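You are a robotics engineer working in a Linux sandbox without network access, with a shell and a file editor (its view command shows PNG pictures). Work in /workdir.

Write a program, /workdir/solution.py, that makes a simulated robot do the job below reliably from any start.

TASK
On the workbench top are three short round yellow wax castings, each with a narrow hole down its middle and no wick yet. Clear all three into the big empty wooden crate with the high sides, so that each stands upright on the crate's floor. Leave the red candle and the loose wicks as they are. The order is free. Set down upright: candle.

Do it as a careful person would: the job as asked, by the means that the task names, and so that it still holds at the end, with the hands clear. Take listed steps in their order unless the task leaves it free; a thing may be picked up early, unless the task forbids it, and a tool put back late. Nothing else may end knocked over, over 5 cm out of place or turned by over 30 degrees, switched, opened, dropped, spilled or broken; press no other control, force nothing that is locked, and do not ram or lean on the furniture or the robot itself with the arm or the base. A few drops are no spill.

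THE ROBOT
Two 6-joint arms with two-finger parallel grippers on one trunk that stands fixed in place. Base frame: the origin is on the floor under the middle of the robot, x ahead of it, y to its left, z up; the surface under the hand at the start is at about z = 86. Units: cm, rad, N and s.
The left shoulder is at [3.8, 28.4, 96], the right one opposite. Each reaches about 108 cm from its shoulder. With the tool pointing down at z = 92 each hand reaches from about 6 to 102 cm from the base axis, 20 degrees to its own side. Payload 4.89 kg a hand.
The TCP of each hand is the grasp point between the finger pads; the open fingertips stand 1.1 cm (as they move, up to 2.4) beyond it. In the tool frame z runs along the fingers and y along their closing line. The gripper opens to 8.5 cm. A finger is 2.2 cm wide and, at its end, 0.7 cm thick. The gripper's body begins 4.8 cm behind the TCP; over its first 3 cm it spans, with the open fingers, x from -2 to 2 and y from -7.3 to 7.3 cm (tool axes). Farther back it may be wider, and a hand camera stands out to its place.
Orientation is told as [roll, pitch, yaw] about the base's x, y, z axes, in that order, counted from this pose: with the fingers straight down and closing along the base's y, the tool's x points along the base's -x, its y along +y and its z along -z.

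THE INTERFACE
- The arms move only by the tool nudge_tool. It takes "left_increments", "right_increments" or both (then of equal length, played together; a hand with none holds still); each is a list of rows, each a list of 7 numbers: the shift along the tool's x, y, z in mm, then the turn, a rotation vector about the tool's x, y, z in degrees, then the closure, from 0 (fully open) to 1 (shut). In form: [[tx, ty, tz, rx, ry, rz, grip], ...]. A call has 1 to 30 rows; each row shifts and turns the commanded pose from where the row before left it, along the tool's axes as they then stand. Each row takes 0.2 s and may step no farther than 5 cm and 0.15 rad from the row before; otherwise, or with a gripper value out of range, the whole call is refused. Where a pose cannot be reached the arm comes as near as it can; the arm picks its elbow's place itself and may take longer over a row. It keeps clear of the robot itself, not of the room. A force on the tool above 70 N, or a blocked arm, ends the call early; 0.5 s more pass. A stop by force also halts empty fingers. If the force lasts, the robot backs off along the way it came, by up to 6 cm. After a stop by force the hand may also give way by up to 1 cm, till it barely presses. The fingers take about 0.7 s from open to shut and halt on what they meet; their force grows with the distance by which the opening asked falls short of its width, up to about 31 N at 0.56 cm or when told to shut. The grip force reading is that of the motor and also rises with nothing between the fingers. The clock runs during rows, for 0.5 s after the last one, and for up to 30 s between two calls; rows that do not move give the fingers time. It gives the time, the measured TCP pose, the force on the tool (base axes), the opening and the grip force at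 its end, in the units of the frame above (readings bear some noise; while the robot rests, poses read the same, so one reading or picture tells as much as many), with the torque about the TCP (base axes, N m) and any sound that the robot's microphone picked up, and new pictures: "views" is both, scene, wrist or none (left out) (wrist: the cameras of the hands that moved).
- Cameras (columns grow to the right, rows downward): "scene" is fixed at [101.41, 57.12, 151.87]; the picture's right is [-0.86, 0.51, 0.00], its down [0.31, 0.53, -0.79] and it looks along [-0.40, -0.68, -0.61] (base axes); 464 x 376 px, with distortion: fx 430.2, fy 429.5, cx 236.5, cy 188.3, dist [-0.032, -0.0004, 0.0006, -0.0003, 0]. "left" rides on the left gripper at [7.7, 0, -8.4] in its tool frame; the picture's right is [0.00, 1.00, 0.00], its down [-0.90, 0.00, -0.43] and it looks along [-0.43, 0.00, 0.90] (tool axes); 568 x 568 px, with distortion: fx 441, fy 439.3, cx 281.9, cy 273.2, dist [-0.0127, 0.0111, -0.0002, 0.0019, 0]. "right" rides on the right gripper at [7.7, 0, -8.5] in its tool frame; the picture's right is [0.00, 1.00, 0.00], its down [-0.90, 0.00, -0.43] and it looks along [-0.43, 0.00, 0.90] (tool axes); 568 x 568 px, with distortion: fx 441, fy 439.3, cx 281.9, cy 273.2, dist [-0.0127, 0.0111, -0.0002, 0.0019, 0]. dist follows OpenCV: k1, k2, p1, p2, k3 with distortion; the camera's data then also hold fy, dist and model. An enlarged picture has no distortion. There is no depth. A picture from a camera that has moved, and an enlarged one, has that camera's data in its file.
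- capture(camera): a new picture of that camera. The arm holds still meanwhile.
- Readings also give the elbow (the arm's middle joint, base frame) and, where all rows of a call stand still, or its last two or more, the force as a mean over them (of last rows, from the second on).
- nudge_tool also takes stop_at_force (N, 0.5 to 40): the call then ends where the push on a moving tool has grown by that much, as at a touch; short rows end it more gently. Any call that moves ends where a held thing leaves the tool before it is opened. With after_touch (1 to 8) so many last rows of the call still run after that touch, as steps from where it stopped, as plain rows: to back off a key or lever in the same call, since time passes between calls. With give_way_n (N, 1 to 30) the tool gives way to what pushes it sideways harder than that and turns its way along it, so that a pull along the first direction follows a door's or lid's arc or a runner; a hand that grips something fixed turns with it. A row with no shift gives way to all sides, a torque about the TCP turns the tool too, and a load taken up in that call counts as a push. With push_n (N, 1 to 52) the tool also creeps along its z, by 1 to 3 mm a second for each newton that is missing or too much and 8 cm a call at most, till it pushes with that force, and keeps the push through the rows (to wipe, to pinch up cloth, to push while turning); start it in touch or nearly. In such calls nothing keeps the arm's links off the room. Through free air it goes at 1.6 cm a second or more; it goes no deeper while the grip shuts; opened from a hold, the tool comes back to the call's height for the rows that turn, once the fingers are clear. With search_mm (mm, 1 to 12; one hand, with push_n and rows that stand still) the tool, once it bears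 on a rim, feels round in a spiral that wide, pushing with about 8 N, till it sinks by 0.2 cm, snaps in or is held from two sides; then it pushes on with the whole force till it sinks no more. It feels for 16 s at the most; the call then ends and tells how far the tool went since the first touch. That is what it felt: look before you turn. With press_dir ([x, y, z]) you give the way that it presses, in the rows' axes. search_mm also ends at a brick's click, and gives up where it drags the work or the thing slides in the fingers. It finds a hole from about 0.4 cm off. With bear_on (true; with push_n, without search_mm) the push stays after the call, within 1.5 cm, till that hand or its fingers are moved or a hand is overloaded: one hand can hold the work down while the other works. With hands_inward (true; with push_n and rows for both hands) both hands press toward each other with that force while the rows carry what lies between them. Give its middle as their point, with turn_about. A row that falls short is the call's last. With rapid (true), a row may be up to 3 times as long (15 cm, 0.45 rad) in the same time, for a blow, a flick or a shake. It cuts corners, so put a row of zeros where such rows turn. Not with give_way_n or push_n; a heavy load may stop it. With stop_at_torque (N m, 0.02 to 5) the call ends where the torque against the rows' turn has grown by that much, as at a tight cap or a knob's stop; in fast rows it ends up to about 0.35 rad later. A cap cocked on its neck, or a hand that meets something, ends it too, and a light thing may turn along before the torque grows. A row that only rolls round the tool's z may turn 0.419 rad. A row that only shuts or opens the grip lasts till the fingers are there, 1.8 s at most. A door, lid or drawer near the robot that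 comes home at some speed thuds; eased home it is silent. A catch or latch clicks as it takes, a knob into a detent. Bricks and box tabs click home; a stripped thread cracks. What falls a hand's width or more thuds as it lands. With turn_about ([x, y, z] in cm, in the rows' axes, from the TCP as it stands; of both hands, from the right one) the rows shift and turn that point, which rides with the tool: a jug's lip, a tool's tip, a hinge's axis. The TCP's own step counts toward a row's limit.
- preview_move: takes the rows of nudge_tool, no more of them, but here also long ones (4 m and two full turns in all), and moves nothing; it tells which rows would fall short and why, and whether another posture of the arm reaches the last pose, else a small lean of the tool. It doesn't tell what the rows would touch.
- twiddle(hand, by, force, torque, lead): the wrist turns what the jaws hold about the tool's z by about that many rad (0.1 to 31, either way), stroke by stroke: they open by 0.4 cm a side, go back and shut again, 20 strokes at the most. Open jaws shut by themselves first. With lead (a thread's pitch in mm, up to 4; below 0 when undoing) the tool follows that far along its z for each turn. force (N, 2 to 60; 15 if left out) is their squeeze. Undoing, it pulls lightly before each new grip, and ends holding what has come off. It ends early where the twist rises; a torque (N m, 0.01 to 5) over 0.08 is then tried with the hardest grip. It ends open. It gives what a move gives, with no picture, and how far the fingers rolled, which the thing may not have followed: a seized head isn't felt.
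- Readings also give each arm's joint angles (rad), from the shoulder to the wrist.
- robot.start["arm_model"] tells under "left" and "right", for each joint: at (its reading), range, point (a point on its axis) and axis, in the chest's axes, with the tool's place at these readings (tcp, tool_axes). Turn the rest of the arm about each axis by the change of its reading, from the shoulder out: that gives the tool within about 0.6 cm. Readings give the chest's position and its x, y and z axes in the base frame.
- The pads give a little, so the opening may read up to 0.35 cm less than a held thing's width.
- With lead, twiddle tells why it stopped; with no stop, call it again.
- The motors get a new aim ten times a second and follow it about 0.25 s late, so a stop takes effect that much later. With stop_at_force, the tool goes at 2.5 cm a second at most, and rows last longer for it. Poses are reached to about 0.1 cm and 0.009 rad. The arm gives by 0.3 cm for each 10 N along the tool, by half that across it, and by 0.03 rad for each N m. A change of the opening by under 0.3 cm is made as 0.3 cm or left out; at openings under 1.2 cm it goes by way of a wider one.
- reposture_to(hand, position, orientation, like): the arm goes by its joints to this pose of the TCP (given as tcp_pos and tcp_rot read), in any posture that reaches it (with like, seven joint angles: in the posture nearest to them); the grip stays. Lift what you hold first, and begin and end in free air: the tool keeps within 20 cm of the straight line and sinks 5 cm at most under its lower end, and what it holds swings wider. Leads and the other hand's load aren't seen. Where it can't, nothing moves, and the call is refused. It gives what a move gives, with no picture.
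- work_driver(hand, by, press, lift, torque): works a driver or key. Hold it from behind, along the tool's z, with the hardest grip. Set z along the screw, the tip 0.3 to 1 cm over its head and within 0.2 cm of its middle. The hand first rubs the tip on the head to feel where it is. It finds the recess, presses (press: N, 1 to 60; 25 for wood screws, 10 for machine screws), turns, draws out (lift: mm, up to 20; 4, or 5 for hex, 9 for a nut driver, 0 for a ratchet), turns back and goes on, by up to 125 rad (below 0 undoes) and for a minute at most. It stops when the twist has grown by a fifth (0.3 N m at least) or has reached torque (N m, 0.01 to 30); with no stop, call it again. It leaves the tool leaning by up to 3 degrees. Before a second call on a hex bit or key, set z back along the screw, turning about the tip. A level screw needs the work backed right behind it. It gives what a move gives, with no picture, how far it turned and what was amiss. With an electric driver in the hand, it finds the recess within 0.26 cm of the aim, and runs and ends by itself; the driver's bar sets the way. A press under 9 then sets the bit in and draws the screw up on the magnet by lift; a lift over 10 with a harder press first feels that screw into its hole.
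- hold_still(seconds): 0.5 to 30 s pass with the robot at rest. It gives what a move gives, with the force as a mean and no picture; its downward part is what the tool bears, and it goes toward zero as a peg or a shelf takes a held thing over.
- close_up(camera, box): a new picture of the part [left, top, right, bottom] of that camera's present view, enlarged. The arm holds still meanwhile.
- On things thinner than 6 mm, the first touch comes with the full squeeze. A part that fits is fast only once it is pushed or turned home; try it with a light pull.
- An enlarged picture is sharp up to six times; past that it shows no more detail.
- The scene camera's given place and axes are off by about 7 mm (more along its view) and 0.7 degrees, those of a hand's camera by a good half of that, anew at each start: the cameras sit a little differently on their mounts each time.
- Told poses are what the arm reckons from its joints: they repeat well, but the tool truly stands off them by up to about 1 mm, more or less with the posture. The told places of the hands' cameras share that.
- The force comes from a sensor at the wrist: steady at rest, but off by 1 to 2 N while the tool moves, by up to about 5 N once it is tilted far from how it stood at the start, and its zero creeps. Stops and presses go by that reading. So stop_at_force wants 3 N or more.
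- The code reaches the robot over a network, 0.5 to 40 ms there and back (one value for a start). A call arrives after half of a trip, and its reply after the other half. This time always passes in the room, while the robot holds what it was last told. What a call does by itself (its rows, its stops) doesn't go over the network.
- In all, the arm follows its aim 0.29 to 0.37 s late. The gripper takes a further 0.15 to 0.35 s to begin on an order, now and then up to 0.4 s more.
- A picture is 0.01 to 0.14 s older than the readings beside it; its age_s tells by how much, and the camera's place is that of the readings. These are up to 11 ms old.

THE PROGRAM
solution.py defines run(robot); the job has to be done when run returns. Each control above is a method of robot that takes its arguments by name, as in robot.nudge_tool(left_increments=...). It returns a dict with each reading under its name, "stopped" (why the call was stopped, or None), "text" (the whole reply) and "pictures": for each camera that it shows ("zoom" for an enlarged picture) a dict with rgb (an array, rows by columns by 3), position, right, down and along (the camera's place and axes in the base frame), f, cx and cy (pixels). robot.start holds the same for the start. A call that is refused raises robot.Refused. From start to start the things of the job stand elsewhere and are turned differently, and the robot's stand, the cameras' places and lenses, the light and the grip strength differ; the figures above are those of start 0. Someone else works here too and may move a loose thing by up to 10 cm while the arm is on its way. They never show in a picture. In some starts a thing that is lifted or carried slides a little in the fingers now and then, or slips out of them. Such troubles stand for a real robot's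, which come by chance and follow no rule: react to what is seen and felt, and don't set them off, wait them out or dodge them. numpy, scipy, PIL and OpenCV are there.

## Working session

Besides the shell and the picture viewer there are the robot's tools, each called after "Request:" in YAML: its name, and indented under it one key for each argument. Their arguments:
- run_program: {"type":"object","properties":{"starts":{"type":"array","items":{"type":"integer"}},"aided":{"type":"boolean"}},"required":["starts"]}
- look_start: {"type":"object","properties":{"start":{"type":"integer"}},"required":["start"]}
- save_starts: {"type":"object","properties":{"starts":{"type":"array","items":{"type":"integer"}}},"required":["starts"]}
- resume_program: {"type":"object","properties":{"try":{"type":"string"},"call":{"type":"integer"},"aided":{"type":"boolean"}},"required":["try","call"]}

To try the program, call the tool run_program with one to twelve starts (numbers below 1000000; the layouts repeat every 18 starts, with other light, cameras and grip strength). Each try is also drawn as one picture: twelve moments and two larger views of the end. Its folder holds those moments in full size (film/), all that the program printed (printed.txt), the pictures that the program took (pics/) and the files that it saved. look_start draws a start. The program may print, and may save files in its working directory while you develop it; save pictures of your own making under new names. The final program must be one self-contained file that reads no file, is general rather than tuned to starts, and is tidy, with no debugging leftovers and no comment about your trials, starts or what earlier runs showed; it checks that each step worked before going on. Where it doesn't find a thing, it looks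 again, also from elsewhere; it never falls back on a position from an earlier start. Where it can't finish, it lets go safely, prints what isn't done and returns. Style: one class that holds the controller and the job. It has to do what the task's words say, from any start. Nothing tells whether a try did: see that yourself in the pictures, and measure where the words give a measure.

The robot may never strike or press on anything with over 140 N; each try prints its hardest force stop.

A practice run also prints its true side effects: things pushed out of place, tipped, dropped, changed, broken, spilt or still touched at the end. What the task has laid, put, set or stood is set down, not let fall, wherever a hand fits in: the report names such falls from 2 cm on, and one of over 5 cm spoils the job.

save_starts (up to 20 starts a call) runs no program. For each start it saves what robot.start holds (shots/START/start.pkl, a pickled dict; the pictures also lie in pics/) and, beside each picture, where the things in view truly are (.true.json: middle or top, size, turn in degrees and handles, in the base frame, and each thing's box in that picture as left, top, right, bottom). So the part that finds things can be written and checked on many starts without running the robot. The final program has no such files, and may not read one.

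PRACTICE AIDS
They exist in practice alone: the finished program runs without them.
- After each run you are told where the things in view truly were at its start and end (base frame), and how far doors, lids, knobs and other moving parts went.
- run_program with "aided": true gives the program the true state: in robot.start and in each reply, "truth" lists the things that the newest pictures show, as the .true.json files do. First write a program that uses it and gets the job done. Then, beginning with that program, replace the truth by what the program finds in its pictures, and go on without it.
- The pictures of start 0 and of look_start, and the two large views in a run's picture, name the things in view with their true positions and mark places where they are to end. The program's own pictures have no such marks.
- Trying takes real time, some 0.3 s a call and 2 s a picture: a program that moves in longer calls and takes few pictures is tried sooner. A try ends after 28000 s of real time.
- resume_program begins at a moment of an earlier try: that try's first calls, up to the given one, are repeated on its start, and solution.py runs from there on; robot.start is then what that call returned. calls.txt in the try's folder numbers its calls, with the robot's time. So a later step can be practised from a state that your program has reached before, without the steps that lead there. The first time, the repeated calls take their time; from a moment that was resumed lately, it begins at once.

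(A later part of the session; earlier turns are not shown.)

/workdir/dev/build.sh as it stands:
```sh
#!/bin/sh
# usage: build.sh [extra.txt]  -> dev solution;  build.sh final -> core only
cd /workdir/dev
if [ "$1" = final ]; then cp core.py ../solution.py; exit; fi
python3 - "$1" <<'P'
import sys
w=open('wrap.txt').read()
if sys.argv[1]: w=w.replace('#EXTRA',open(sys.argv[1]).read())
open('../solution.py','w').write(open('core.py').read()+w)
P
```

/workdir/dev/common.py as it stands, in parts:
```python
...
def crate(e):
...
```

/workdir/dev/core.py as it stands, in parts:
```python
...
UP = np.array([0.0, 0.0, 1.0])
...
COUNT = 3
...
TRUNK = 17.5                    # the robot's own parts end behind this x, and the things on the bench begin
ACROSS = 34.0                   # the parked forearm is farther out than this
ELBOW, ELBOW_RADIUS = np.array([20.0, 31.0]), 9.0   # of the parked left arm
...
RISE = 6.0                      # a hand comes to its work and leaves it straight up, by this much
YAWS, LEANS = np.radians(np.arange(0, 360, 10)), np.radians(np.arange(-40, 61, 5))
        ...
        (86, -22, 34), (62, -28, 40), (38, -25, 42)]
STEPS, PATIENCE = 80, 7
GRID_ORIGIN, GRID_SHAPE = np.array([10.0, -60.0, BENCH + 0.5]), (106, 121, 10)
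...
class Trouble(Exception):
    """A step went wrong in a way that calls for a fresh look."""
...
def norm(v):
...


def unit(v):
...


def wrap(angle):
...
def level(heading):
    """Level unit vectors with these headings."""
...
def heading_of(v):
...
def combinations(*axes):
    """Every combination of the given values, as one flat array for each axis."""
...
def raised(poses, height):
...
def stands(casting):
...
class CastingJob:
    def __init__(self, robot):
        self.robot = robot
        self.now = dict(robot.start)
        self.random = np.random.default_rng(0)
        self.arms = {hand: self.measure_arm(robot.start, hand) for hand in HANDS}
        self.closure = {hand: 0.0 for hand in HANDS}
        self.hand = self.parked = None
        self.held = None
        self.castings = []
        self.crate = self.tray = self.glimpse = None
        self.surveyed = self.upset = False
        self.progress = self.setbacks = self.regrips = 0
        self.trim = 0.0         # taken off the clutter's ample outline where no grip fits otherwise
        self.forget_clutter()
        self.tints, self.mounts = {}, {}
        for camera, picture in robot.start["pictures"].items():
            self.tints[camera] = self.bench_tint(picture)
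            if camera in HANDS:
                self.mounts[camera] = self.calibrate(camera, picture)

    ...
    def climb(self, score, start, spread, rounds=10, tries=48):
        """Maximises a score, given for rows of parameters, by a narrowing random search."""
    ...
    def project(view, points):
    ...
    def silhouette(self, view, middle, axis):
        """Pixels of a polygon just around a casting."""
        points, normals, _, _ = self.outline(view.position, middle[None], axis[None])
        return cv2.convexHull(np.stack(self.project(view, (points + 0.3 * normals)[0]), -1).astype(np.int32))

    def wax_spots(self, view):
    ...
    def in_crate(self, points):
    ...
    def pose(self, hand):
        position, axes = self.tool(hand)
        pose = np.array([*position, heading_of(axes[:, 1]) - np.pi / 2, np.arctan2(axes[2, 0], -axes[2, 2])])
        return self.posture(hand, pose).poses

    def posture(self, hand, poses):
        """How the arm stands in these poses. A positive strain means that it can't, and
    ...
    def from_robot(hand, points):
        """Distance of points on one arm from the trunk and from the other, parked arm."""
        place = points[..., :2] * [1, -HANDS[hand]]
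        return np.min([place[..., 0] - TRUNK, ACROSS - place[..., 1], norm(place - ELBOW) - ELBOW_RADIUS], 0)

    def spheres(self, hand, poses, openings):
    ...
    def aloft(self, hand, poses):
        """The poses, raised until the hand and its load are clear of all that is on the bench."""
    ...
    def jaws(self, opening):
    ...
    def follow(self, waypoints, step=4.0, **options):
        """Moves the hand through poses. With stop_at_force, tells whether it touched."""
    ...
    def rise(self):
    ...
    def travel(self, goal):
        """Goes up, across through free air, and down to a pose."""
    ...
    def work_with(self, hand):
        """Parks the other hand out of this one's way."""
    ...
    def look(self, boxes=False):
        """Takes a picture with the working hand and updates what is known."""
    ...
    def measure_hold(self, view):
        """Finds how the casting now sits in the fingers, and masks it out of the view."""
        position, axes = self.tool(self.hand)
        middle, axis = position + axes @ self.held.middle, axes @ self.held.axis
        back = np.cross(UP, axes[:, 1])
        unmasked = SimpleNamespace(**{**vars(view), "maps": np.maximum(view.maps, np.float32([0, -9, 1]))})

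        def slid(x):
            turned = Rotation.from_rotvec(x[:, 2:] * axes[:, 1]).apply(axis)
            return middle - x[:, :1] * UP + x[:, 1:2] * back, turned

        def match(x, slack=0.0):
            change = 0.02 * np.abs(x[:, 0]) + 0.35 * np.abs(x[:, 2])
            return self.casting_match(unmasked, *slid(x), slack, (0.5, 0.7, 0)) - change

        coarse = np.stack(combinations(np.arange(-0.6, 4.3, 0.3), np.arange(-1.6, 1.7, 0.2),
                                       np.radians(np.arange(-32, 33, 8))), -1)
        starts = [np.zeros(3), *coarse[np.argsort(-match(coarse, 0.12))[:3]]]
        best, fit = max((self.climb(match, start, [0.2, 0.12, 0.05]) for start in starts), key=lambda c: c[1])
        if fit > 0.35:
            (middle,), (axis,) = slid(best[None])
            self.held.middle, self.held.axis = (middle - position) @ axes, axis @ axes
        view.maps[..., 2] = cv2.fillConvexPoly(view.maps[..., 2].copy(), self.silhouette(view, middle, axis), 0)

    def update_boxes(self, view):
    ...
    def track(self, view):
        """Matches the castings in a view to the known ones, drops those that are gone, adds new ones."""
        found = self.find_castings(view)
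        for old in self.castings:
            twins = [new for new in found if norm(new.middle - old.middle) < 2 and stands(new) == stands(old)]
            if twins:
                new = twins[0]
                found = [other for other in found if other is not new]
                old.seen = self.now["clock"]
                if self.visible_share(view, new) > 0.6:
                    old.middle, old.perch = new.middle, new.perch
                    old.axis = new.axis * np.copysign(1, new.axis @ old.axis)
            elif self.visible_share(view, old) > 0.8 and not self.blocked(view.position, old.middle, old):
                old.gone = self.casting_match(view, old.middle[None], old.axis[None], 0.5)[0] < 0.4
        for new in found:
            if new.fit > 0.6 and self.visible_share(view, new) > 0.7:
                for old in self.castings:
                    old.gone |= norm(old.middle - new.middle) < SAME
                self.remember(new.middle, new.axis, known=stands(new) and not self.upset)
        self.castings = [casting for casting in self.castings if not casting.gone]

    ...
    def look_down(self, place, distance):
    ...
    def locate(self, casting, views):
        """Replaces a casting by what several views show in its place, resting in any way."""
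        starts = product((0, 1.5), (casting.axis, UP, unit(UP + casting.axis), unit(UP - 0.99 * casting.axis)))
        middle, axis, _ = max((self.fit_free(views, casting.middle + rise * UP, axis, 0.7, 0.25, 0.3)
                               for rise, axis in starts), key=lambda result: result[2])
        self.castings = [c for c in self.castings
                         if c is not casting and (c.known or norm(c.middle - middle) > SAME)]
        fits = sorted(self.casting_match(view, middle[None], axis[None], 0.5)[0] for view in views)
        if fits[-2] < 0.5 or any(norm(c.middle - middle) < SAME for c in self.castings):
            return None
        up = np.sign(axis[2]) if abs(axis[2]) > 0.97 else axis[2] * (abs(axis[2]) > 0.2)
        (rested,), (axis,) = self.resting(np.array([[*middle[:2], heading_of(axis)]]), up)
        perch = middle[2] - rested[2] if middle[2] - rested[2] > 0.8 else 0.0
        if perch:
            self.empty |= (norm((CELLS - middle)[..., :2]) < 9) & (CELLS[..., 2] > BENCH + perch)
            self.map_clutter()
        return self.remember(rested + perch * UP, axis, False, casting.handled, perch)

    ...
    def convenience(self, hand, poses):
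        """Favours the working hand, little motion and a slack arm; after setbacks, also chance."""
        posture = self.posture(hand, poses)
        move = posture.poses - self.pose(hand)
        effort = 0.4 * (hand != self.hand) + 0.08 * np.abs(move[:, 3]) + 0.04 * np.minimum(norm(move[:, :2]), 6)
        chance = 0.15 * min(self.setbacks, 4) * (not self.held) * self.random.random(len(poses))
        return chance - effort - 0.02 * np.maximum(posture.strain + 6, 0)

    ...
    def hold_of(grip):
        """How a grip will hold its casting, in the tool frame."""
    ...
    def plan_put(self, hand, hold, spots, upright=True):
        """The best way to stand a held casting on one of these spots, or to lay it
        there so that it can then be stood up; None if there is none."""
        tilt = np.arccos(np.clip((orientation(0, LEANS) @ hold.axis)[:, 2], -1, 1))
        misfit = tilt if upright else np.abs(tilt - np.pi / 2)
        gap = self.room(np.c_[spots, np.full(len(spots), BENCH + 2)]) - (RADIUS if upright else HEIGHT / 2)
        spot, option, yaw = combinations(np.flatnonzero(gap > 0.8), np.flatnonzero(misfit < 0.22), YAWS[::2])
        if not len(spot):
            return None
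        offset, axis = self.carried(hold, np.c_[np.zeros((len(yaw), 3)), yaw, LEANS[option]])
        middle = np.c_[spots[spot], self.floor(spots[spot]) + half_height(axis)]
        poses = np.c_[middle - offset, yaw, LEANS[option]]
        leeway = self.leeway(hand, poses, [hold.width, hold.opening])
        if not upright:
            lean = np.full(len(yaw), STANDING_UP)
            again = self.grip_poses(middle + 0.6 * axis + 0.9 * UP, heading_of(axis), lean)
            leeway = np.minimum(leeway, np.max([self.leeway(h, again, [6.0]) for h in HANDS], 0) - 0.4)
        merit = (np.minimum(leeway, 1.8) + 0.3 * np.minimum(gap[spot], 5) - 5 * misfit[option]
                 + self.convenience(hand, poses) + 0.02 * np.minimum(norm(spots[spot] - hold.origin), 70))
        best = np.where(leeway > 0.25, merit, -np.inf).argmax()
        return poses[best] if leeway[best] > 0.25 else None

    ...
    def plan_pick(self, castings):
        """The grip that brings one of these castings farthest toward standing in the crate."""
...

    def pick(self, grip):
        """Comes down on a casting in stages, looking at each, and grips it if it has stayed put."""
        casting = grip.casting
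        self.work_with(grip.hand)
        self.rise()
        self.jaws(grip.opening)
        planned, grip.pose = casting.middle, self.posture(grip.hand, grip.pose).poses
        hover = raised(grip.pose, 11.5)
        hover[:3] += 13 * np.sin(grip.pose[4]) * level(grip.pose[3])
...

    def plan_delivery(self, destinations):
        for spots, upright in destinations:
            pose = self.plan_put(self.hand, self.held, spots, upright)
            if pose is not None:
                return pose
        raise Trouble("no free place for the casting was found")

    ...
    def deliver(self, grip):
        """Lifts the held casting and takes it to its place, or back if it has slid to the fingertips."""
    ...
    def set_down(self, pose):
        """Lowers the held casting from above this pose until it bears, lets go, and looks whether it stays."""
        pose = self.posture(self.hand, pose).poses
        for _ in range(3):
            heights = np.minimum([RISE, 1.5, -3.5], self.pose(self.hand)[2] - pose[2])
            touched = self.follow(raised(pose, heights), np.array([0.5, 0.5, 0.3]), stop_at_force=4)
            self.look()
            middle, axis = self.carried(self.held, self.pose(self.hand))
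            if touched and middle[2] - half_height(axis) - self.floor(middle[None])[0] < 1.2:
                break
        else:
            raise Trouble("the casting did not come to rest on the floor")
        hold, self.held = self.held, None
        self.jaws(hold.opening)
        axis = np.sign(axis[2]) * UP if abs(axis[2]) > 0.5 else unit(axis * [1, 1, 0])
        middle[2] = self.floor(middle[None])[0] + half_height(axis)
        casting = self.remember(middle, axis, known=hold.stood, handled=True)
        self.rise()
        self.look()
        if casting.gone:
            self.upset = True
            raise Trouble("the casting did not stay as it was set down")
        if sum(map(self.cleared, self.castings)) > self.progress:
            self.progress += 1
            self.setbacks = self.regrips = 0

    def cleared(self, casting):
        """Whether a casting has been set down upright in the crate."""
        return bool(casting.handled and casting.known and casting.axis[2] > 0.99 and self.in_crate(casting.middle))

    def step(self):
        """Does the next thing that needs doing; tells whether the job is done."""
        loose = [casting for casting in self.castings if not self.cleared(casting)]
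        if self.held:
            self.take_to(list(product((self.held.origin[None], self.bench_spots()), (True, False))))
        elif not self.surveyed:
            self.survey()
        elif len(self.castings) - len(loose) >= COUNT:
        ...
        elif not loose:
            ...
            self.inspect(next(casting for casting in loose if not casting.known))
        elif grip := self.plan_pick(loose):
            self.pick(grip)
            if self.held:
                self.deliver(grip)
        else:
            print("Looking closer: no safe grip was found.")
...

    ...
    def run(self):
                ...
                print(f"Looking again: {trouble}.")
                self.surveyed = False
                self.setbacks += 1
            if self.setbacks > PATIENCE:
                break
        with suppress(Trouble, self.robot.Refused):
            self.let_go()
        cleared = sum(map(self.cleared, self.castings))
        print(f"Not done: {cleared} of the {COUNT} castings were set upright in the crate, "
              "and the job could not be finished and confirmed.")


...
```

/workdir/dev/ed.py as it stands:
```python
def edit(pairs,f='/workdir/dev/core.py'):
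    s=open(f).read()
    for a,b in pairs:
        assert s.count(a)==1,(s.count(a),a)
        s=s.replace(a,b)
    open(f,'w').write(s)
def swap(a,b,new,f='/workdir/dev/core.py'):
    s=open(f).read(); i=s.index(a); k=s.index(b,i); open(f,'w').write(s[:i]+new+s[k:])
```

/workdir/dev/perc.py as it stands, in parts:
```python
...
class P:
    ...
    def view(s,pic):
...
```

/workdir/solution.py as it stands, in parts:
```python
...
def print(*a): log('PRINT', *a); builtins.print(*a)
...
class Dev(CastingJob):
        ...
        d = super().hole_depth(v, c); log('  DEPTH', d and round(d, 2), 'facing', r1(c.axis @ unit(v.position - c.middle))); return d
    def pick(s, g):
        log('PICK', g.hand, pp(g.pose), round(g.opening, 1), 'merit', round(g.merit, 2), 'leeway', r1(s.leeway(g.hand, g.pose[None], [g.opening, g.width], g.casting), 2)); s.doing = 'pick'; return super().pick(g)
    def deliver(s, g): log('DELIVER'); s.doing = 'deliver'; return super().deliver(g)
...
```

```bash
cd /workdir/dev && python3 - <<'E'
from ed import *
swap("    def pick(self, grip):","    def plan_delivery(self",'''    def line_up(self, grip):
        """Looks at a casting and fits the grip to it; tells whether the grip is still good."""
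        casting, planned = grip.casting, grip.casting.middle
        self.look()
        grip.pose[:3] += casting.middle - planned
        leeway = self.leeway(grip.hand, grip.pose[None], [grip.opening], casting)[0]
        return not casting.gone and norm(casting.middle - planned) < 1 and leeway > 0.1

    def approach(self, grip):
        """Comes down on a casting in stages, looking at each; tells whether it can be gripped."""
        self.work_with(grip.hand)
        self.rise()
        self.jaws(grip.opening)
        grip.pose = self.posture(grip.hand, grip.pose).poses
        hover = raised(grip.pose, 11.5)
        hover[:3] += 13 * np.sin(grip.pose[4]) * level(grip.pose[3])
        self.travel(self.aloft(grip.hand, hover))
        if not self.line_up(grip):
            return False
        self.travel(raised(grip.pose, RISE - 1))
        if not self.line_up(grip):
            return False
        if self.follow([grip.pose], 1.0, stop_at_force=6):
            raise Trouble("the fingers met something on the way down")
        return self.line_up(grip)

    def grasp(self, grip):
        """Shuts the fingers and checks that they hold the casting."""
        grip.pose = self.pose(grip.hand)
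        self.jaws(0)
        if abs(self.now[grip.hand + "_opening"] - grip.width) > 0.5:
            self.jaws(grip.opening)
            raise Trouble("the fingers did not close on the casting")
        self.held, self.trim = self.hold_of(grip), 0.0
        self.castings = [other for other in self.castings if other is not grip.casting]

''')
edit([
("""        elif grip := self.plan_pick(loose):
            self.pick(grip)
            if self.held:
                self.deliver(grip)
""","""        elif grip := self.plan_pick(loose):
            self.fetch(grip)
"""),
("""    def cleared(self, casting):
        \"\"\"Whether a casting has been set down upright in the crate.\"\"\"
        return bool(casting.handled and casting.known and casting.axis[2] > 0.99 and self.in_crate(casting.middle))
""","""    def fetch(self, grip):
        \"\"\"Takes a casting to its place, or backs off if it isn't found as planned.\"\"\"
        if self.approach(grip):
            self.grasp(grip)
            self.deliver(grip)
        else:
            self.setbacks += 1
            self.rise()
            if len(self.castings) < COUNT:
                self.look_down(grip.casting.middle, 34)

    def cleared(self, casting):
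        \"\"\"Whether a casting has been set down upright in the crate.\"\"\"
        upright = casting.known and casting.axis[2] > 0.99
        return bool(casting.handled and upright and self.in_crate(casting.middle))
"""),
("STEPS, PATIENCE = 80, 7","STEPS, PATIENCE = 80, 10         # steps in all, and setbacks in a row"),
("""        cleared = sum(map(self.cleared, self.castings))
        print(f"Not done: {cleared} of the {COUNT} castings were set upright in the crate, "
              "and the job could not be finished and confirmed.")
""","""        left = COUNT - sum(map(self.cleared, self.castings))
        if left > 0:
            print(f"Not done: {left} of the {COUNT} castings could not be set upright in the crate.")
        else:
            print("Not confirmed: the castings were set into the crate, but not all were seen standing.")
"""),
('"""Lowers the held casting from above this pose until it bears, lets go, and looks whether it stays."""','"""Lowers the held casting to this pose until it bears, lets go, and looks whether it stays."""'),
("""        return cv2.convexHull(np.stack(self.project(view, (points + 0.3 * normals)[0]), -1).astype(np.int32))
""","""        pixels = np.stack(self.project(view, (points + 0.3 * normals)[0]), -1)
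        return cv2.convexHull(pixels.astype(np.int32))
"""),
("""        pose = np.array([*position, heading_of(axes[:, 1]) - np.pi / 2, np.arctan2(axes[2, 0], -axes[2, 2])])
        return self.posture(hand, pose).poses
""","""        yaw, lean = heading_of(axes[:, 1]) - np.pi / 2, np.arctan2(axes[2, 0], -axes[2, 2])
        return self.posture(hand, np.array([*position, yaw, lean])).poses
"""),
("""        return np.min([place[..., 0] - TRUNK, ACROSS - place[..., 1], norm(place - ELBOW) - ELBOW_RADIUS], 0)
""","""        from_elbow = norm(place - ELBOW) - ELBOW_RADIUS
        return np.min([place[..., 0] - TRUNK, ACROSS - place[..., 1], from_elbow], 0)
"""),
("""        best, fit = max((self.climb(match, start, [0.2, 0.12, 0.05]) for start in starts), key=lambda c: c[1])
""","""        best, fit = max((self.climb(match, start, [0.2, 0.12, 0.05]) for start in starts),
                        key=lambda result: result[1])
"""),
("""        view.maps[..., 2] = cv2.fillConvexPoly(view.maps[..., 2].copy(), self.silhouette(view, middle, axis), 0)
""","""        shown = view.maps[..., 2].copy()
        view.maps[..., 2] = cv2.fillConvexPoly(shown, self.silhouette(view, middle, axis), 0)
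"""),
("""            twins = [new for new in found if norm(new.middle - old.middle) < 2 and stands(new) == stands(old)]
""","""            twins = [new for new in found
                     if norm(new.middle - old.middle) < 2 and stands(new) == stands(old)]
"""),
("""        starts = product((0, 1.5), (casting.axis, UP, unit(UP + casting.axis), unit(UP - 0.99 * casting.axis)))
""","""        axes = (casting.axis, UP, unit(UP + casting.axis), unit(UP - 0.99 * casting.axis))
"""),
("for rise, axis in starts), key=lambda result: result[2])","for rise, axis in product((0, 1.5), axes)), key=lambda result: result[2])"),
("""        effort = 0.4 * (hand != self.hand) + 0.08 * np.abs(move[:, 3]) + 0.04 * np.minimum(norm(move[:, :2]), 6)
""","""        effort = 0.4 * (hand != self.hand) + 0.08 * np.abs(move[:, 3])
        effort += 0.04 * np.minimum(norm(move[:, :2]), 6)
"""),
("""        spot, option, yaw = combinations(np.flatnonzero(gap > 0.8), np.flatnonzero(misfit < 0.22), YAWS[::2])
""","""        spot, option, yaw = combinations(np.flatnonzero(gap > 0.8), np.flatnonzero(misfit < 0.22),
                                         YAWS[::2])
"""),
("""        self.surveyed = self.upset = False
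        self.progress = self.setbacks = self.regrips = 0
""","""        self.surveyed = False
        self.upset = False      # a casting has fallen, so one found standing may be upside down
        self.progress = self.setbacks = self.regrips = 0
"""),
])
edit([("def pick(s, g):","def approach(s, g):"),("return super().pick(g)","return super().approach(g)")],'/workdir/dev/wrap.txt')
E
sed -i 's/^STEPS, PATIENCE = 80, 10 *#/STEPS, PATIENCE = 80, 10        #/' core.py; sed -n 17,48p core.py; ./build.sh x_drop.txt; python3 -c "import ast;ast.parse(open('/workdir/solution.py').read())"
```

```text
HANDS = {"left": 1, "right": -1}

BENCH = 86.0                    # height of the bench top
CLEAR = 97.0                    # everything on the bench is lower, with room to spare
SHELF = (88.0, 139.0)           # front edge and underside of the shelf over the bench
COUNT = 3
RADIUS, HEIGHT, DISH = 1.85, 5.15, 0.2      # a casting; its top is dished, its foot flat
SAME = 3.2                      # two castings can't have their middles this near
CRATE = SimpleNamespace(half=np.array([16.0, 11.0]), wall=0.8, rim=7.0, floor=0.4)
TRAY = SimpleNamespace(half=np.array([10.3, 6.4]), wall=0.5, rim=1.4, floor=0.4)

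OPEN = 8.5
DARK = np.log(0.16)             # under this brightness a picture shows no colour
CAMERA = np.array([7.7, 0.0, -8.45])        # in the tool frame
# Spheres on a finger: out from the pad's face, back from its tip, spread across it, radius.
FINGER = [(0.38, 0.35, 0.75, 0.4), (0.38, 1.1, 0.75, 0.4), (0.45, 1.9, 0.75, 0.45), (0.6, 2.7, 0.8, 0.6),
          (0.9, 3.6, 0.7, 0.8), (1.6, 4.5, 0.7, 0.8), (2.5, 5.1, 0.7, 0.7)]
# Spheres on the gripper's body and its camera: centre in the tool frame, radius.
BODY = [(0, 0, -10.5, 4.2), (0, 0, -14, 4.2), (0, 0, -18.5, 4.3), (8.2, 0, -9.5, 3.2), (5.5, 0, -12.5, 3.0)]
SHOULDER, SHOULDER_RADIUS = 17.0, 7.0       # its housing stands out sideways, lower than the crate's rim
TRUNK = 17.5                    # the robot's own parts end behind this x, and the things on the bench begin
ACROSS = 34.0                   # the parked forearm is farther out than this
ELBOW, ELBOW_RADIUS = np.array([20.0, 31.0]), 9.0   # of the parked left arm
PARK = np.array([68.0, 44.0, 118.0, 0.0, 0.0])      # of the left hand; mirrored for the right
RISE = 6.0                      # a hand comes to its work and leaves it straight up, by this much
YAWS, LEANS = np.radians(np.arange(0, 360, 10)), np.radians(np.arange(-40, 61, 5))
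BEST_LEAN, STANDING_UP = np.radians(30), np.radians(50)
# Points of the bench to look at, and from how far.
SCAN = [(38, 0, 44), (62, 0, 40), (86, 0, 34), (38, 25, 42), (62, 28, 40), (86, 22, 34),
        (86, -22, 34), (62, -28, 40), (38, -25, 42)]
STEPS, PATIENCE = 80, 10        # steps in all, and setbacks in a row
GRID_ORIGIN, GRID_SHAPE = np.array([10.0, -60.0, BENCH + 0.5]), (106, 121, 10)
```

Request:
run_program:
  starts: [36,37,38,41,44,48]
  aided: true

```text
start 36: the program ran to its end; ended at 370 s after 250 calls; force stops 0; side effects: blank tipped; blank was dropped, not set down; picture: runs/015_start36/film.png
truly, at the start (base frame, cm): unwicked candle middle [96.8, 8.0, 89.0], turned -90.0 degrees; wax crate top [44.3, 4.1, 86.3], turned 90.0 degrees; unwicked candle middle [96.4, 2.4, 89.0], turned -59.0 degrees; unwicked candle middle [95.4, -4.9, 89.0], turned -18.0 degrees; enamel saucepan middle [75.6, 54.5, 90.4], turned 52.0 degrees; nail middle [67.7, 10.8, 90.2], turned -90.0 degrees; wicked tealight cup middle [66.9, -12.3, 87.3], turned -90.0 degrees; nail middle [73.3, 10.8, 90.2], turned -90.0 degrees; kitchen scale tare button middle [64.1, -40.1, 87.9], slid to -0.0 (shut 0.0, open 0.2); battery cap middle [87.1, 33.2, 87.0], turned 167.0 degrees; wicked tealight cup middle [66.5, -6.5, 87.3], turned -90.0 degrees; probe thermometer middle [82.5, 37.8, 86.6], turned 167.0 degrees; silicone candle mould middle [70.5, 8.0, 89.4], turned -90.0 degrees; nail middle [67.7, 5.2, 90.2], turned -90.0 degrees; wicked tealight cup middle [73.1, -12.3, 87.3], turned -90.0 degrees; kitchen scale middle [73.0, -35.0, 86.9], turned -93.0 degrees
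truly, at the end (base frame, cm): unwicked candle middle [44.1, 0.2, 89.0], turned -100.0 degrees; wax crate top [44.3, 4.1, 86.3], turned 90.0 degrees; unwicked candle middle [42.3, 9.8, 89.0], turned -119.0 degrees; unwicked candle middle [50.0, 14.8, 88.3], turned -160.0 degrees; silicone candle mould middle [70.5, 8.0, 89.4], turned -90.0 degrees; wax crate middle [44.3, 4.1, 89.5], turned 90.0 degrees; kitchen scale tare button middle [64.1, -40.1, 87.9], slid to -0.0 (shut 0.0, open 0.2); wicked tealight cup middle [66.5, -6.5, 87.3], turned -90.0 degrees; kitchen scale middle [73.0, -35.0, 86.9], turned -93.0 degrees; enamel saucepan middle [75.6, 54.5, 90.4], turned 52.0 degrees; battery cap middle [87.1, 33.2, 87.0], turned 167.0 degrees; wicked tealight cup middle [72.7, -6.5, 87.3], turned -90.0 degrees; probe thermometer middle [82.5, 37.8, 86.6], turned 167.0 degrees; wicked tealight cup middle [66.9, -12.3, 87.3], turned -90.0 degrees; waxed wick middle [89.8, 4.5, 86.5], turned -4.0 degrees; red candle middle [95.0, 20.0, 89.2], turned -90.0 degrees
truly, parts that move: kitchen scale tare button slides from 0 (shut) to 2 (open) mm: -0 at the start, -0 to -0 on the way, -0 at the end; second mould cavity slides from 0 (shut) to 0 (open) mm: -0 at the start, -0 to -0 on the way, -0 at the end; first mould cavity slides from 0 (shut) to 0 (open) mm: -0 at the start, -0 to -0 on the way, -0 at the end; fourth mould cavity slides from 0 (shut) to 0 (open) mm: -0 at the start, -0 to -0 on the way, -0 at the end; third mould cavity slides from 0 (shut) to 0 (open) mm: -0 at the start, -0 to -0 on the way, -0 at the end; lighter trigger slides from 0 (shut) to 5 (open) mm: -0 at the start, -0 to -0 on the way, -0 at the end; dial turns from 0 (shut) to 355 (open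) degrees: 0 at the start, 0 to 0 on the way, 0 at the end
Looking again: the casting slipped out of the fingers.
Looking again: the casting slipped out of the fingers.
Looking closer: no safe grip was found.
Looking closer: no safe grip was found.
Looking closer: no safe grip was found.
Looking closer: no safe grip was found.
Looking closer: no safe grip was found.
Looking closer: no safe grip was found.
Looking closer: no safe grip was found.
Looking closer: no safe grip was found.
Looking closer: no safe grip was found.
Looking closer: no safe grip was found.
Looking closer: no safe grip was found.
Not done: 1 of the 3 castings could not be set upright in the crate.

start 37: the program ran to its end; ended at 206 s after 138 calls; force stops 0; side effects: none; picture: runs/015_start37/film.png
truly, at the start (base frame, cm): unwicked candle middle [86.8, 3.0, 89.0], turned -90.0 degrees; wax crate top [41.0, -9.0, 86.3], turned -91.0 degrees; unwicked candle middle [86.4, -2.6, 89.0], turned -59.0 degrees; unwicked candle middle [85.4, -11.0, 89.0], turned 179.0 degrees; wicked tealight cup middle [56.9, -17.3, 87.3], turned -90.0 degrees; wicked tealight cup middle [63.1, -17.3, 87.3], turned -90.0 degrees; wicked tealight cup middle [56.5, -11.5, 87.3], turned -90.0 degrees; nail middle [57.7, 5.8, 90.2], turned -90.0 degrees; wicked tealight cup middle [62.7, -11.5, 87.3], turned -90.0 degrees; nail middle [63.3, 5.8, 90.2], turned -90.0 degrees; kitchen scale middle [63.0, -40.0, 86.9], turned -93.0 degrees; nail middle [57.7, 0.2, 90.2], turned -90.0 degrees; wax crate middle [41.0, -9.0, 89.5], turned -91.0 degrees; silicone candle mould middle [60.5, 3.0, 89.4], turned -90.0 degrees; first mould cavity middle [57.7, 5.8, 87.1], slid to -0.0 (shut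 0.0, open 0.0); nail middle [63.3, 0.2, 90.2], turned -90.0 degrees
truly, at the end (base frame, cm): unwicked candle middle [45.0, -1.3, 89.0], turned -100.0 degrees; wax crate top [41.0, -9.0, 86.3], turned -91.0 degrees; unwicked candle middle [38.5, -14.9, 89.0], turned 96.0 degrees; unwicked candle middle [39.1, -5.1, 89.0], turned -137.0 degrees; wax crate middle [41.0, -9.0, 89.5], turned -91.0 degrees; kitchen scale middle [63.0, -40.0, 86.9], turned -93.0 degrees; kitchen scale tare button middle [54.1, -45.1, 87.9], slid to -0.0 (shut 0.0, open 0.2); nail middle [57.7, 0.2, 90.2], turned -90.0 degrees; wicked tealight cup middle [56.5, -11.5, 87.3], turned -90.0 degrees; candle dish middle [88.0, -42.0, 86.8], turned -90.0 degrees; wicked tealight cup middle [56.9, -17.3, 87.3], turned -90.0 degrees; lighter trigger middle [82.8, -25.0, 88.4], slid to -0.0 (shut 0.0, open 0.5); long gas lighter middle [84.5, -25.0, 87.0], turned -90.0 degrees; nail middle [57.7, 5.8, 90.2], turned -90.0 degrees; second mould cavity middle [57.7, 0.2, 87.1], slid to -0.0 (shut 0.0, open 0.0); nail middle [63.3, 0.2, 90.2], turned -90.0 degrees
truly, parts that move: first mould cavity slides from 0 (shut) to 0 (open) mm: -0 at the start, -0 to -0 on the way, -0 at the end; kitchen scale tare button slides from 0 (shut) to 2 (open) mm: -0 at the start, -0 to -0 on the way, -0 at the end; second mould cavity slides from 0 (shut) to 0 (open) mm: -0 at the start, -0 to -0 on the way, -0 at the end; fourth mould cavity slides from 0 (shut) to 0 (open) mm: -0 at the start, -0 to -0 on the way, -0 at the end; third mould cavity slides from 0 (shut) to 0 (open) mm: -0 at the start, -0 to -0 on the way, -0 at the end; lighter trigger slides from 0 (shut) to 5 (open) mm: -0 at the start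, -0 to -0 on the way, -0 at the end; dial turns from 0 (shut) to 355 (open) degrees: 0 at the start, 0 to 0 on the way, 0 at the end
Looking again: the casting slipped out of the fingers.
Looking again: the casting slipped out of the fingers.
All three castings stand upright in the crate.

start 38: the program ran to its end; ended at 276 s after 171 calls; force stops 0; side effects: none; picture: runs/015_start38/film.png
truly, at the start (base frame, cm): unwicked candle middle [86.8, 3.0, 89.0], turned -90.0 degrees; wax crate top [36.5, -4.5, 86.3], turned -1.0 degrees; unwicked candle middle [86.4, -2.6, 89.0], turned -59.0 degrees; unwicked candle middle [84.9, -11.6, 89.0], turned 35.0 degrees; kitchen scale middle [63.0, -40.0, 86.9], turned -93.0 degrees; kitchen scale tare button middle [54.1, -45.1, 87.9], slid to -0.0 (shut 0.0, open 0.2); wicked tealight cup middle [63.1, -17.3, 87.3], turned -90.0 degrees; wicked tealight cup middle [56.9, -17.3, 87.3], turned -90.0 degrees; long gas lighter middle [84.5, -25.0, 87.0], turned -90.0 degrees; lighter trigger middle [82.8, -25.0, 88.4], slid to -0.0 (shut 0.0, open 0.5); wicked tealight cup middle [62.7, -11.5, 87.3], turned -90.0 degrees; enamel saucepan middle [65.6, 49.5, 90.4], turned 52.0 degrees; wicked tealight cup middle [56.5, -11.5, 87.3], turned -90.0 degrees; nail middle [57.7, 5.8, 90.2], turned -90.0 degrees; nail middle [63.3, 5.8, 90.2], turned -90.0 degrees; battery cap middle [77.1, 28.2, 87.0], turned 167.0 degrees
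truly, at the end (base frame, cm): unwicked candle middle [28.7, -6.1, 89.0], turned 60.0 degrees; wax crate top [36.5, -4.5, 86.3], turned -1.0 degrees; unwicked candle middle [44.6, -0.3, 89.0], turned -172.0 degrees; unwicked candle middle [40.6, -6.5, 89.0], turned 44.0 degrees; wax crate middle [36.5, -4.5, 89.5], turned -1.0 degrees; kitchen scale middle [63.0, -40.0, 86.9], turned -93.0 degrees; kitchen scale tare button middle [54.1, -45.1, 87.9], slid to -0.0 (shut 0.0, open 0.2); nail middle [57.7, 0.2, 90.2], turned -90.0 degrees; nail middle [57.7, 5.8, 90.2], turned -90.0 degrees; silicone candle mould middle [60.5, 3.0, 89.4], turned -90.0 degrees; second mould cavity middle [57.7, 0.2, 87.1], slid to -0.0 (shut 0.0, open 0.0); candle dish middle [88.0, -42.0, 86.8], turned -90.0 degrees; nail middle [63.3, 0.2, 90.2], turned -90.0 degrees; first mould cavity middle [57.7, 5.8, 87.1], slid to -0.0 (shut 0.0, open 0.0); nail middle [63.3, 5.8, 90.2], turned -90.0 degrees; lighter trigger middle [82.8, -25.0, 88.4], slid to -0.0 (shut 0.0, open 0.5)
truly, parts that move: kitchen scale tare button slides from 0 (shut) to 2 (open) mm: -0 at the start, -0 to -0 on the way, -0 at the end; lighter trigger slides from 0 (shut) to 5 (open) mm: -0 at the start, -0 to -0 on the way, -0 at the end; first mould cavity slides from 0 (shut) to 0 (open) mm: -0 at the start, -0 to -0 on the way, -0 at the end; second mould cavity slides from 0 (shut) to 0 (open) mm: -0 at the start, -0 to -0 on the way, -0 at the end; fourth mould cavity slides from 0 (shut) to 0 (open) mm: -0 at the start, -0 to -0 on the way, -0 at the end; third mould cavity slides from 0 (shut) to 0 (open) mm: -0 at the start, -0 to -0 on the way, -0 at the end; dial turns from 0 (shut) to 355 (open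) degrees: 0 at the start, 0 to 0 on the way, 0 at the end; thermometer on-off key slides from 0 (shut) to 1 (open) mm: -0 at the start, -0 to -0 on the way, -0 at the end
Looking again: the casting slipped out of the fingers.
All three castings stand upright in the crate.

start 41: the program ran to its end; ended at 310 s after 194 calls; force stops 0; side effects: none; picture: runs/015_start41/film.png
truly, at the start (base frame, cm): unwicked candle middle [81.8, 3.0, 89.0], turned -90.0 degrees; unwicked candle middle [81.4, -2.6, 89.0], turned -59.0 degrees; unwicked candle middle [82.5, -11.8, 89.0], turned 3.0 degrees; kitchen scale middle [58.0, -40.0, 86.9], turned -93.0 degrees; nail middle [52.7, 5.8, 90.2], turned -90.0 degrees; wicked tealight cup middle [58.1, -17.3, 87.3], turned -90.0 degrees; wicked tealight cup middle [51.9, -17.3, 87.3], turned -90.0 degrees; kitchen scale tare button middle [49.1, -45.1, 87.9], slid to -0.0 (shut 0.0, open 0.2); nail middle [58.3, 5.8, 90.2], turned -90.0 degrees; nail middle [52.7, 0.2, 90.2], turned -90.0 degrees; silicone candle mould middle [55.5, 3.0, 89.4], turned -90.0 degrees; wicked tealight cup middle [57.7, -11.5, 87.3], turned -90.0 degrees; wicked tealight cup middle [51.5, -11.5, 87.3], turned -90.0 degrees; first mould cavity middle [52.7, 5.8, 87.1], slid to -0.0 (shut 0.0, open 0.0); nail middle [58.3, 0.2, 90.2], turned -90.0 degrees; long gas lighter middle [79.5, -25.0, 87.0], turned -90.0 degrees
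truly, at the end (base frame, cm): unwicked candle middle [30.6, -8.6, 89.0], turned -101.0 degrees; wax crate top [32.2, -14.6, 86.3], turned -95.0 degrees; unwicked candle middle [36.3, -15.0, 89.0], turned 158.0 degrees; unwicked candle middle [29.5, -18.3, 89.0], turned 37.0 degrees; enamel saucepan middle [60.6, 49.5, 90.4], turned 52.0 degrees; wax crate middle [32.2, -14.6, 89.5], turned -95.0 degrees; probe thermometer middle [67.5, 32.8, 86.6], turned 167.0 degrees; battery cap middle [72.1, 28.2, 87.0], turned 167.0 degrees; wicked tealight cup middle [51.5, -11.5, 87.3], turned -90.0 degrees; wicked tealight cup middle [51.9, -17.3, 87.3], turned -90.0 degrees; nail middle [52.7, 0.2, 90.2], turned -90.0 degrees; nail middle [58.3, 0.2, 90.2], turned -90.0 degrees; second mould cavity middle [52.7, 0.2, 87.1], slid to -0.0 (shut 0.0, open 0.0); wicked tealight cup middle [57.7, -11.5, 87.3], turned -90.0 degrees; wicked tealight cup middle [58.1, -17.3, 87.3], turned -90.0 degrees; silicone candle mould middle [55.5, 3.0, 89.4], turned -90.0 degrees
truly, parts that move: kitchen scale tare button slides from 0 (shut) to 2 (open) mm: -0 at the start, -0 to -0 on the way, -0 at the end; first mould cavity slides from 0 (shut) to 0 (open) mm: -0 at the start, -0 to -0 on the way, -0 at the end; third mould cavity slides from 0 (shut) to 0 (open) mm: -0 at the start, -0 to -0 on the way, -0 at the end; second mould cavity slides from 0 (shut) to 0 (open) mm: -0 at the start, -0 to -0 on the way, -0 at the end; lighter trigger slides from 0 (shut) to 5 (open) mm: -0 at the start, -0 to -0 on the way, -0 at the end; fourth mould cavity slides from 0 (shut) to 0 (open) mm: -0 at the start, -0 to -0 on the way, -0 at the end; dial turns from 0 (shut) to 355 (open)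 degrees: 0 at the start, 0 to 0 on the way, 0 at the end; thermometer on-off key slides from 0 (shut) to 1 (open) mm: -0 at the start, -0 to -0 on the way, -0 at the end
Looking again: the casting slipped out of the fingers.
Looking again: the casting slipped out of the fingers.
All three castings stand upright in the crate.

start 44: the program ran to its end; ended at 477 s after 304 calls; force stops 0; side effects: none; picture: runs/015_start44/film.png
truly, at the start (base frame, cm): unwicked candle middle [91.8, 8.0, 89.0], turned -90.0 degrees; wax crate top [43.6, -4.3, 86.3], turned -91.0 degrees; unwicked candle middle [91.4, 2.4, 89.0], turned -59.0 degrees; unwicked candle middle [91.5, -3.9, 89.0], turned 179.0 degrees; nail middle [62.7, 10.8, 90.2], turned -90.0 degrees; wicked tealight cup middle [61.9, -12.3, 87.3], turned -90.0 degrees; wax crate middle [43.6, -4.3, 89.5], turned -91.0 degrees; wicked tealight cup middle [61.5, -6.5, 87.3], turned -90.0 degrees; wicked tealight cup middle [68.1, -12.3, 87.3], turned -90.0 degrees; nail middle [68.3, 10.8, 90.2], turned -90.0 degrees; nail middle [62.7, 5.2, 90.2], turned -90.0 degrees; first mould cavity middle [62.7, 10.8, 87.1], slid to -0.0 (shut 0.0, open 0.0); silicone candle mould middle [65.5, 8.0, 89.4], turned -90.0 degrees; wicked tealight cup middle [67.7, -6.5, 87.3], turned -90.0 degrees; nail middle [68.3, 5.2, 90.2], turned -90.0 degrees; kitchen scale tare button middle [59.1, -40.0, 87.9], slid to -0.0 (shut 0.0, open 0.2)
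truly, at the end (base frame, cm): unwicked candle middle [45.3, -4.4, 89.0], turned -104.0 degrees; wax crate top [43.6, -4.3, 86.3], turned -91.0 degrees; unwicked candle middle [41.4, -12.5, 89.0], turned -106.0 degrees; unwicked candle middle [41.4, 4.0, 89.0], turned 112.0 degrees; wax crate middle [43.6, -4.3, 89.5], turned -91.0 degrees; kitchen scale tare button middle [59.1, -40.0, 87.9], slid to -0.0 (shut 0.0, open 0.2); kitchen scale middle [68.0, -35.0, 86.9], turned -93.0 degrees; nail middle [62.7, 5.2, 90.2], turned -90.0 degrees; nail middle [62.7, 10.8, 90.2], turned -90.0 degrees; wicked tealight cup middle [61.5, -6.5, 87.3], turned -90.0 degrees; nail middle [68.3, 5.2, 90.2], turned -90.0 degrees; second mould cavity middle [62.7, 5.2, 87.1], slid to -0.0 (shut 0.0, open 0.0); silicone candle mould middle [65.5, 8.0, 89.4], turned -90.0 degrees; wicked tealight cup middle [61.9, -12.3, 87.3], turned -90.0 degrees; nail middle [68.3, 10.8, 90.2], turned -90.0 degrees; first mould cavity middle [62.7, 10.8, 87.1], slid to -0.0 (shut 0.0, open 0.0)
truly, parts that move: first mould cavity slides from 0 (shut) to 0 (open) mm: -0 at the start, -0 to -0 on the way, -0 at the end; kitchen scale tare button slides from 0 (shut) to 2 (open) mm: -0 at the start, -0 to -0 on the way, -0 at the end; lighter trigger slides from 0 (shut) to 5 (open) mm: -0 at the start, -0 to -0 on the way, -0 at the end; second mould cavity slides from 0 (shut) to 0 (open) mm: -0 at the start, -0 to -0 on the way, -0 at the end; fourth mould cavity slides from 0 (shut) to 0 (open) mm: -0 at the start, -0 to -0 on the way, -0 at the end; third mould cavity slides from 0 (shut) to 0 (open) mm: -0 at the start, -0 to -0 on the way, -0 at the end; thermometer unit key slides from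 0 (shut) to 1 (open) mm: -0 at the start, -0 to -0 on the way, -0 at the end; thermometer on-off key slides from 0 (shut) to 1 (open) mm: -0 at the start, -0 to -0 on the way, -0 at the end
Looking again: the casting slipped out of the fingers.
Looking again: the casting slipped out of the fingers.
Looking again: the casting slipped out of the fingers.
Looking closer: no safe grip was found.
Looking closer: no safe grip was found.
Looking closer: no safe grip was found.
Looking closer: no safe grip was found.
Looking closer: no safe grip was found.
Looking closer: no safe grip was found.
Looking again: the fingers met something on the way down.
All three castings stand upright in the crate.

start 48: the program ran to its end; ended at 213 s after 140 calls; force stops 0; side effects: tealight was pushed out of place; picture: runs/015_start48/film.png
truly, at the start (base frame, cm): unwicked candle middle [91.8, 13.0, 89.0], turned -90.0 degrees; wax crate top [41.8, 0.6, 86.3], turned 87.0 degrees; unwicked candle middle [91.4, 7.4, 89.0], turned -59.0 degrees; unwicked candle middle [92.8, -2.0, 89.0], turned -81.0 degrees; nail middle [62.7, 15.8, 90.2], turned -90.0 degrees; nail middle [68.3, 15.8, 90.2], turned -90.0 degrees; nail middle [62.7, 10.2, 90.2], turned -90.0 degrees; first mould cavity middle [62.7, 15.8, 87.1], slid to -0.0 (shut 0.0, open 0.0); silicone candle mould middle [65.5, 13.0, 89.4], turned -90.0 degrees; kitchen scale tare button middle [59.1, -35.1, 87.9], slid to -0.0 (shut 0.0, open 0.2); nail middle [68.3, 10.2, 90.2], turned -90.0 degrees; kitchen scale middle [68.0, -30.0, 86.9], turned -93.0 degrees; wicked tealight cup middle [61.9, -7.3, 87.3], turned -90.0 degrees; wicked tealight cup middle [68.1, -7.3, 87.3], turned -90.0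 degrees; wax crate middle [41.8, 0.6, 89.5], turned 87.0 degrees; wicked tealight cup middle [61.5, -1.5, 87.3], turned -90.0 degrees
truly, at the end (base frame, cm): unwicked candle middle [46.0, 10.1, 89.0], turned -98.0 degrees; wax crate top [41.8, 0.6, 86.3], turned 87.0 degrees; unwicked candle middle [39.4, -7.2, 89.0], turned -159.0 degrees; unwicked candle middle [40.1, 6.4, 89.0], turned -169.0 degrees; enamel saucepan middle [70.6, 59.5, 90.4], turned 52.0 degrees; wax crate middle [41.8, 0.6, 89.5], turned 87.0 degrees; probe thermometer middle [77.5, 42.8, 86.6], turned 167.0 degrees; battery cap middle [82.1, 38.2, 87.0], turned 167.0 degrees; nail middle [62.7, 10.2, 90.2], turned -90.0 degrees; wicked tealight cup middle [61.9, -7.3, 87.3], turned -90.0 degrees; nail middle [62.7, 15.8, 90.2], turned -90.0 degrees; wicked tealight cup middle [65.4, -4.9, 87.3], turned -89.0 degrees; second mould cavity middle [62.7, 10.2, 87.1], slid to -0.0 (shut 0.0, open 0.0); nail middle [68.3, 15.8, 90.2], turned -90.0 degrees; nail middle [68.3, 10.2, 90.2], turned -90.0 degrees; silicone candle mould middle [65.5, 13.0, 89.4], turned -90.0 degrees
truly, parts that move: first mould cavity slides from 0 (shut) to 0 (open) mm: -0 at the start, -0 to -0 on the way, -0 at the end; kitchen scale tare button slides from 0 (shut) to 2 (open) mm: -0 at the start, -0 to -0 on the way, -0 at the end; second mould cavity slides from 0 (shut) to 0 (open) mm: -0 at the start, -0 to -0 on the way, -0 at the end; fourth mould cavity slides from 0 (shut) to 0 (open) mm: -0 at the start, -0 to -0 on the way, -0 at the end; lighter trigger slides from 0 (shut) to 5 (open) mm: -0 at the start, -0 to -0 on the way, -0 at the end; dial turns from 0 (shut) to 355 (open) degrees: 0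 at the start, 0 to 0 on the way, 0 at the end; third mould cavity slides from 0 (shut) to 0 (open) mm: -0 at the start, -0 to -0 on the way, -0 at the end
Looking again: the casting slipped out of the fingers.
Looking closer: no safe grip was found.
Looking closer: no safe grip was found.
All three castings stand upright in the crate.
```

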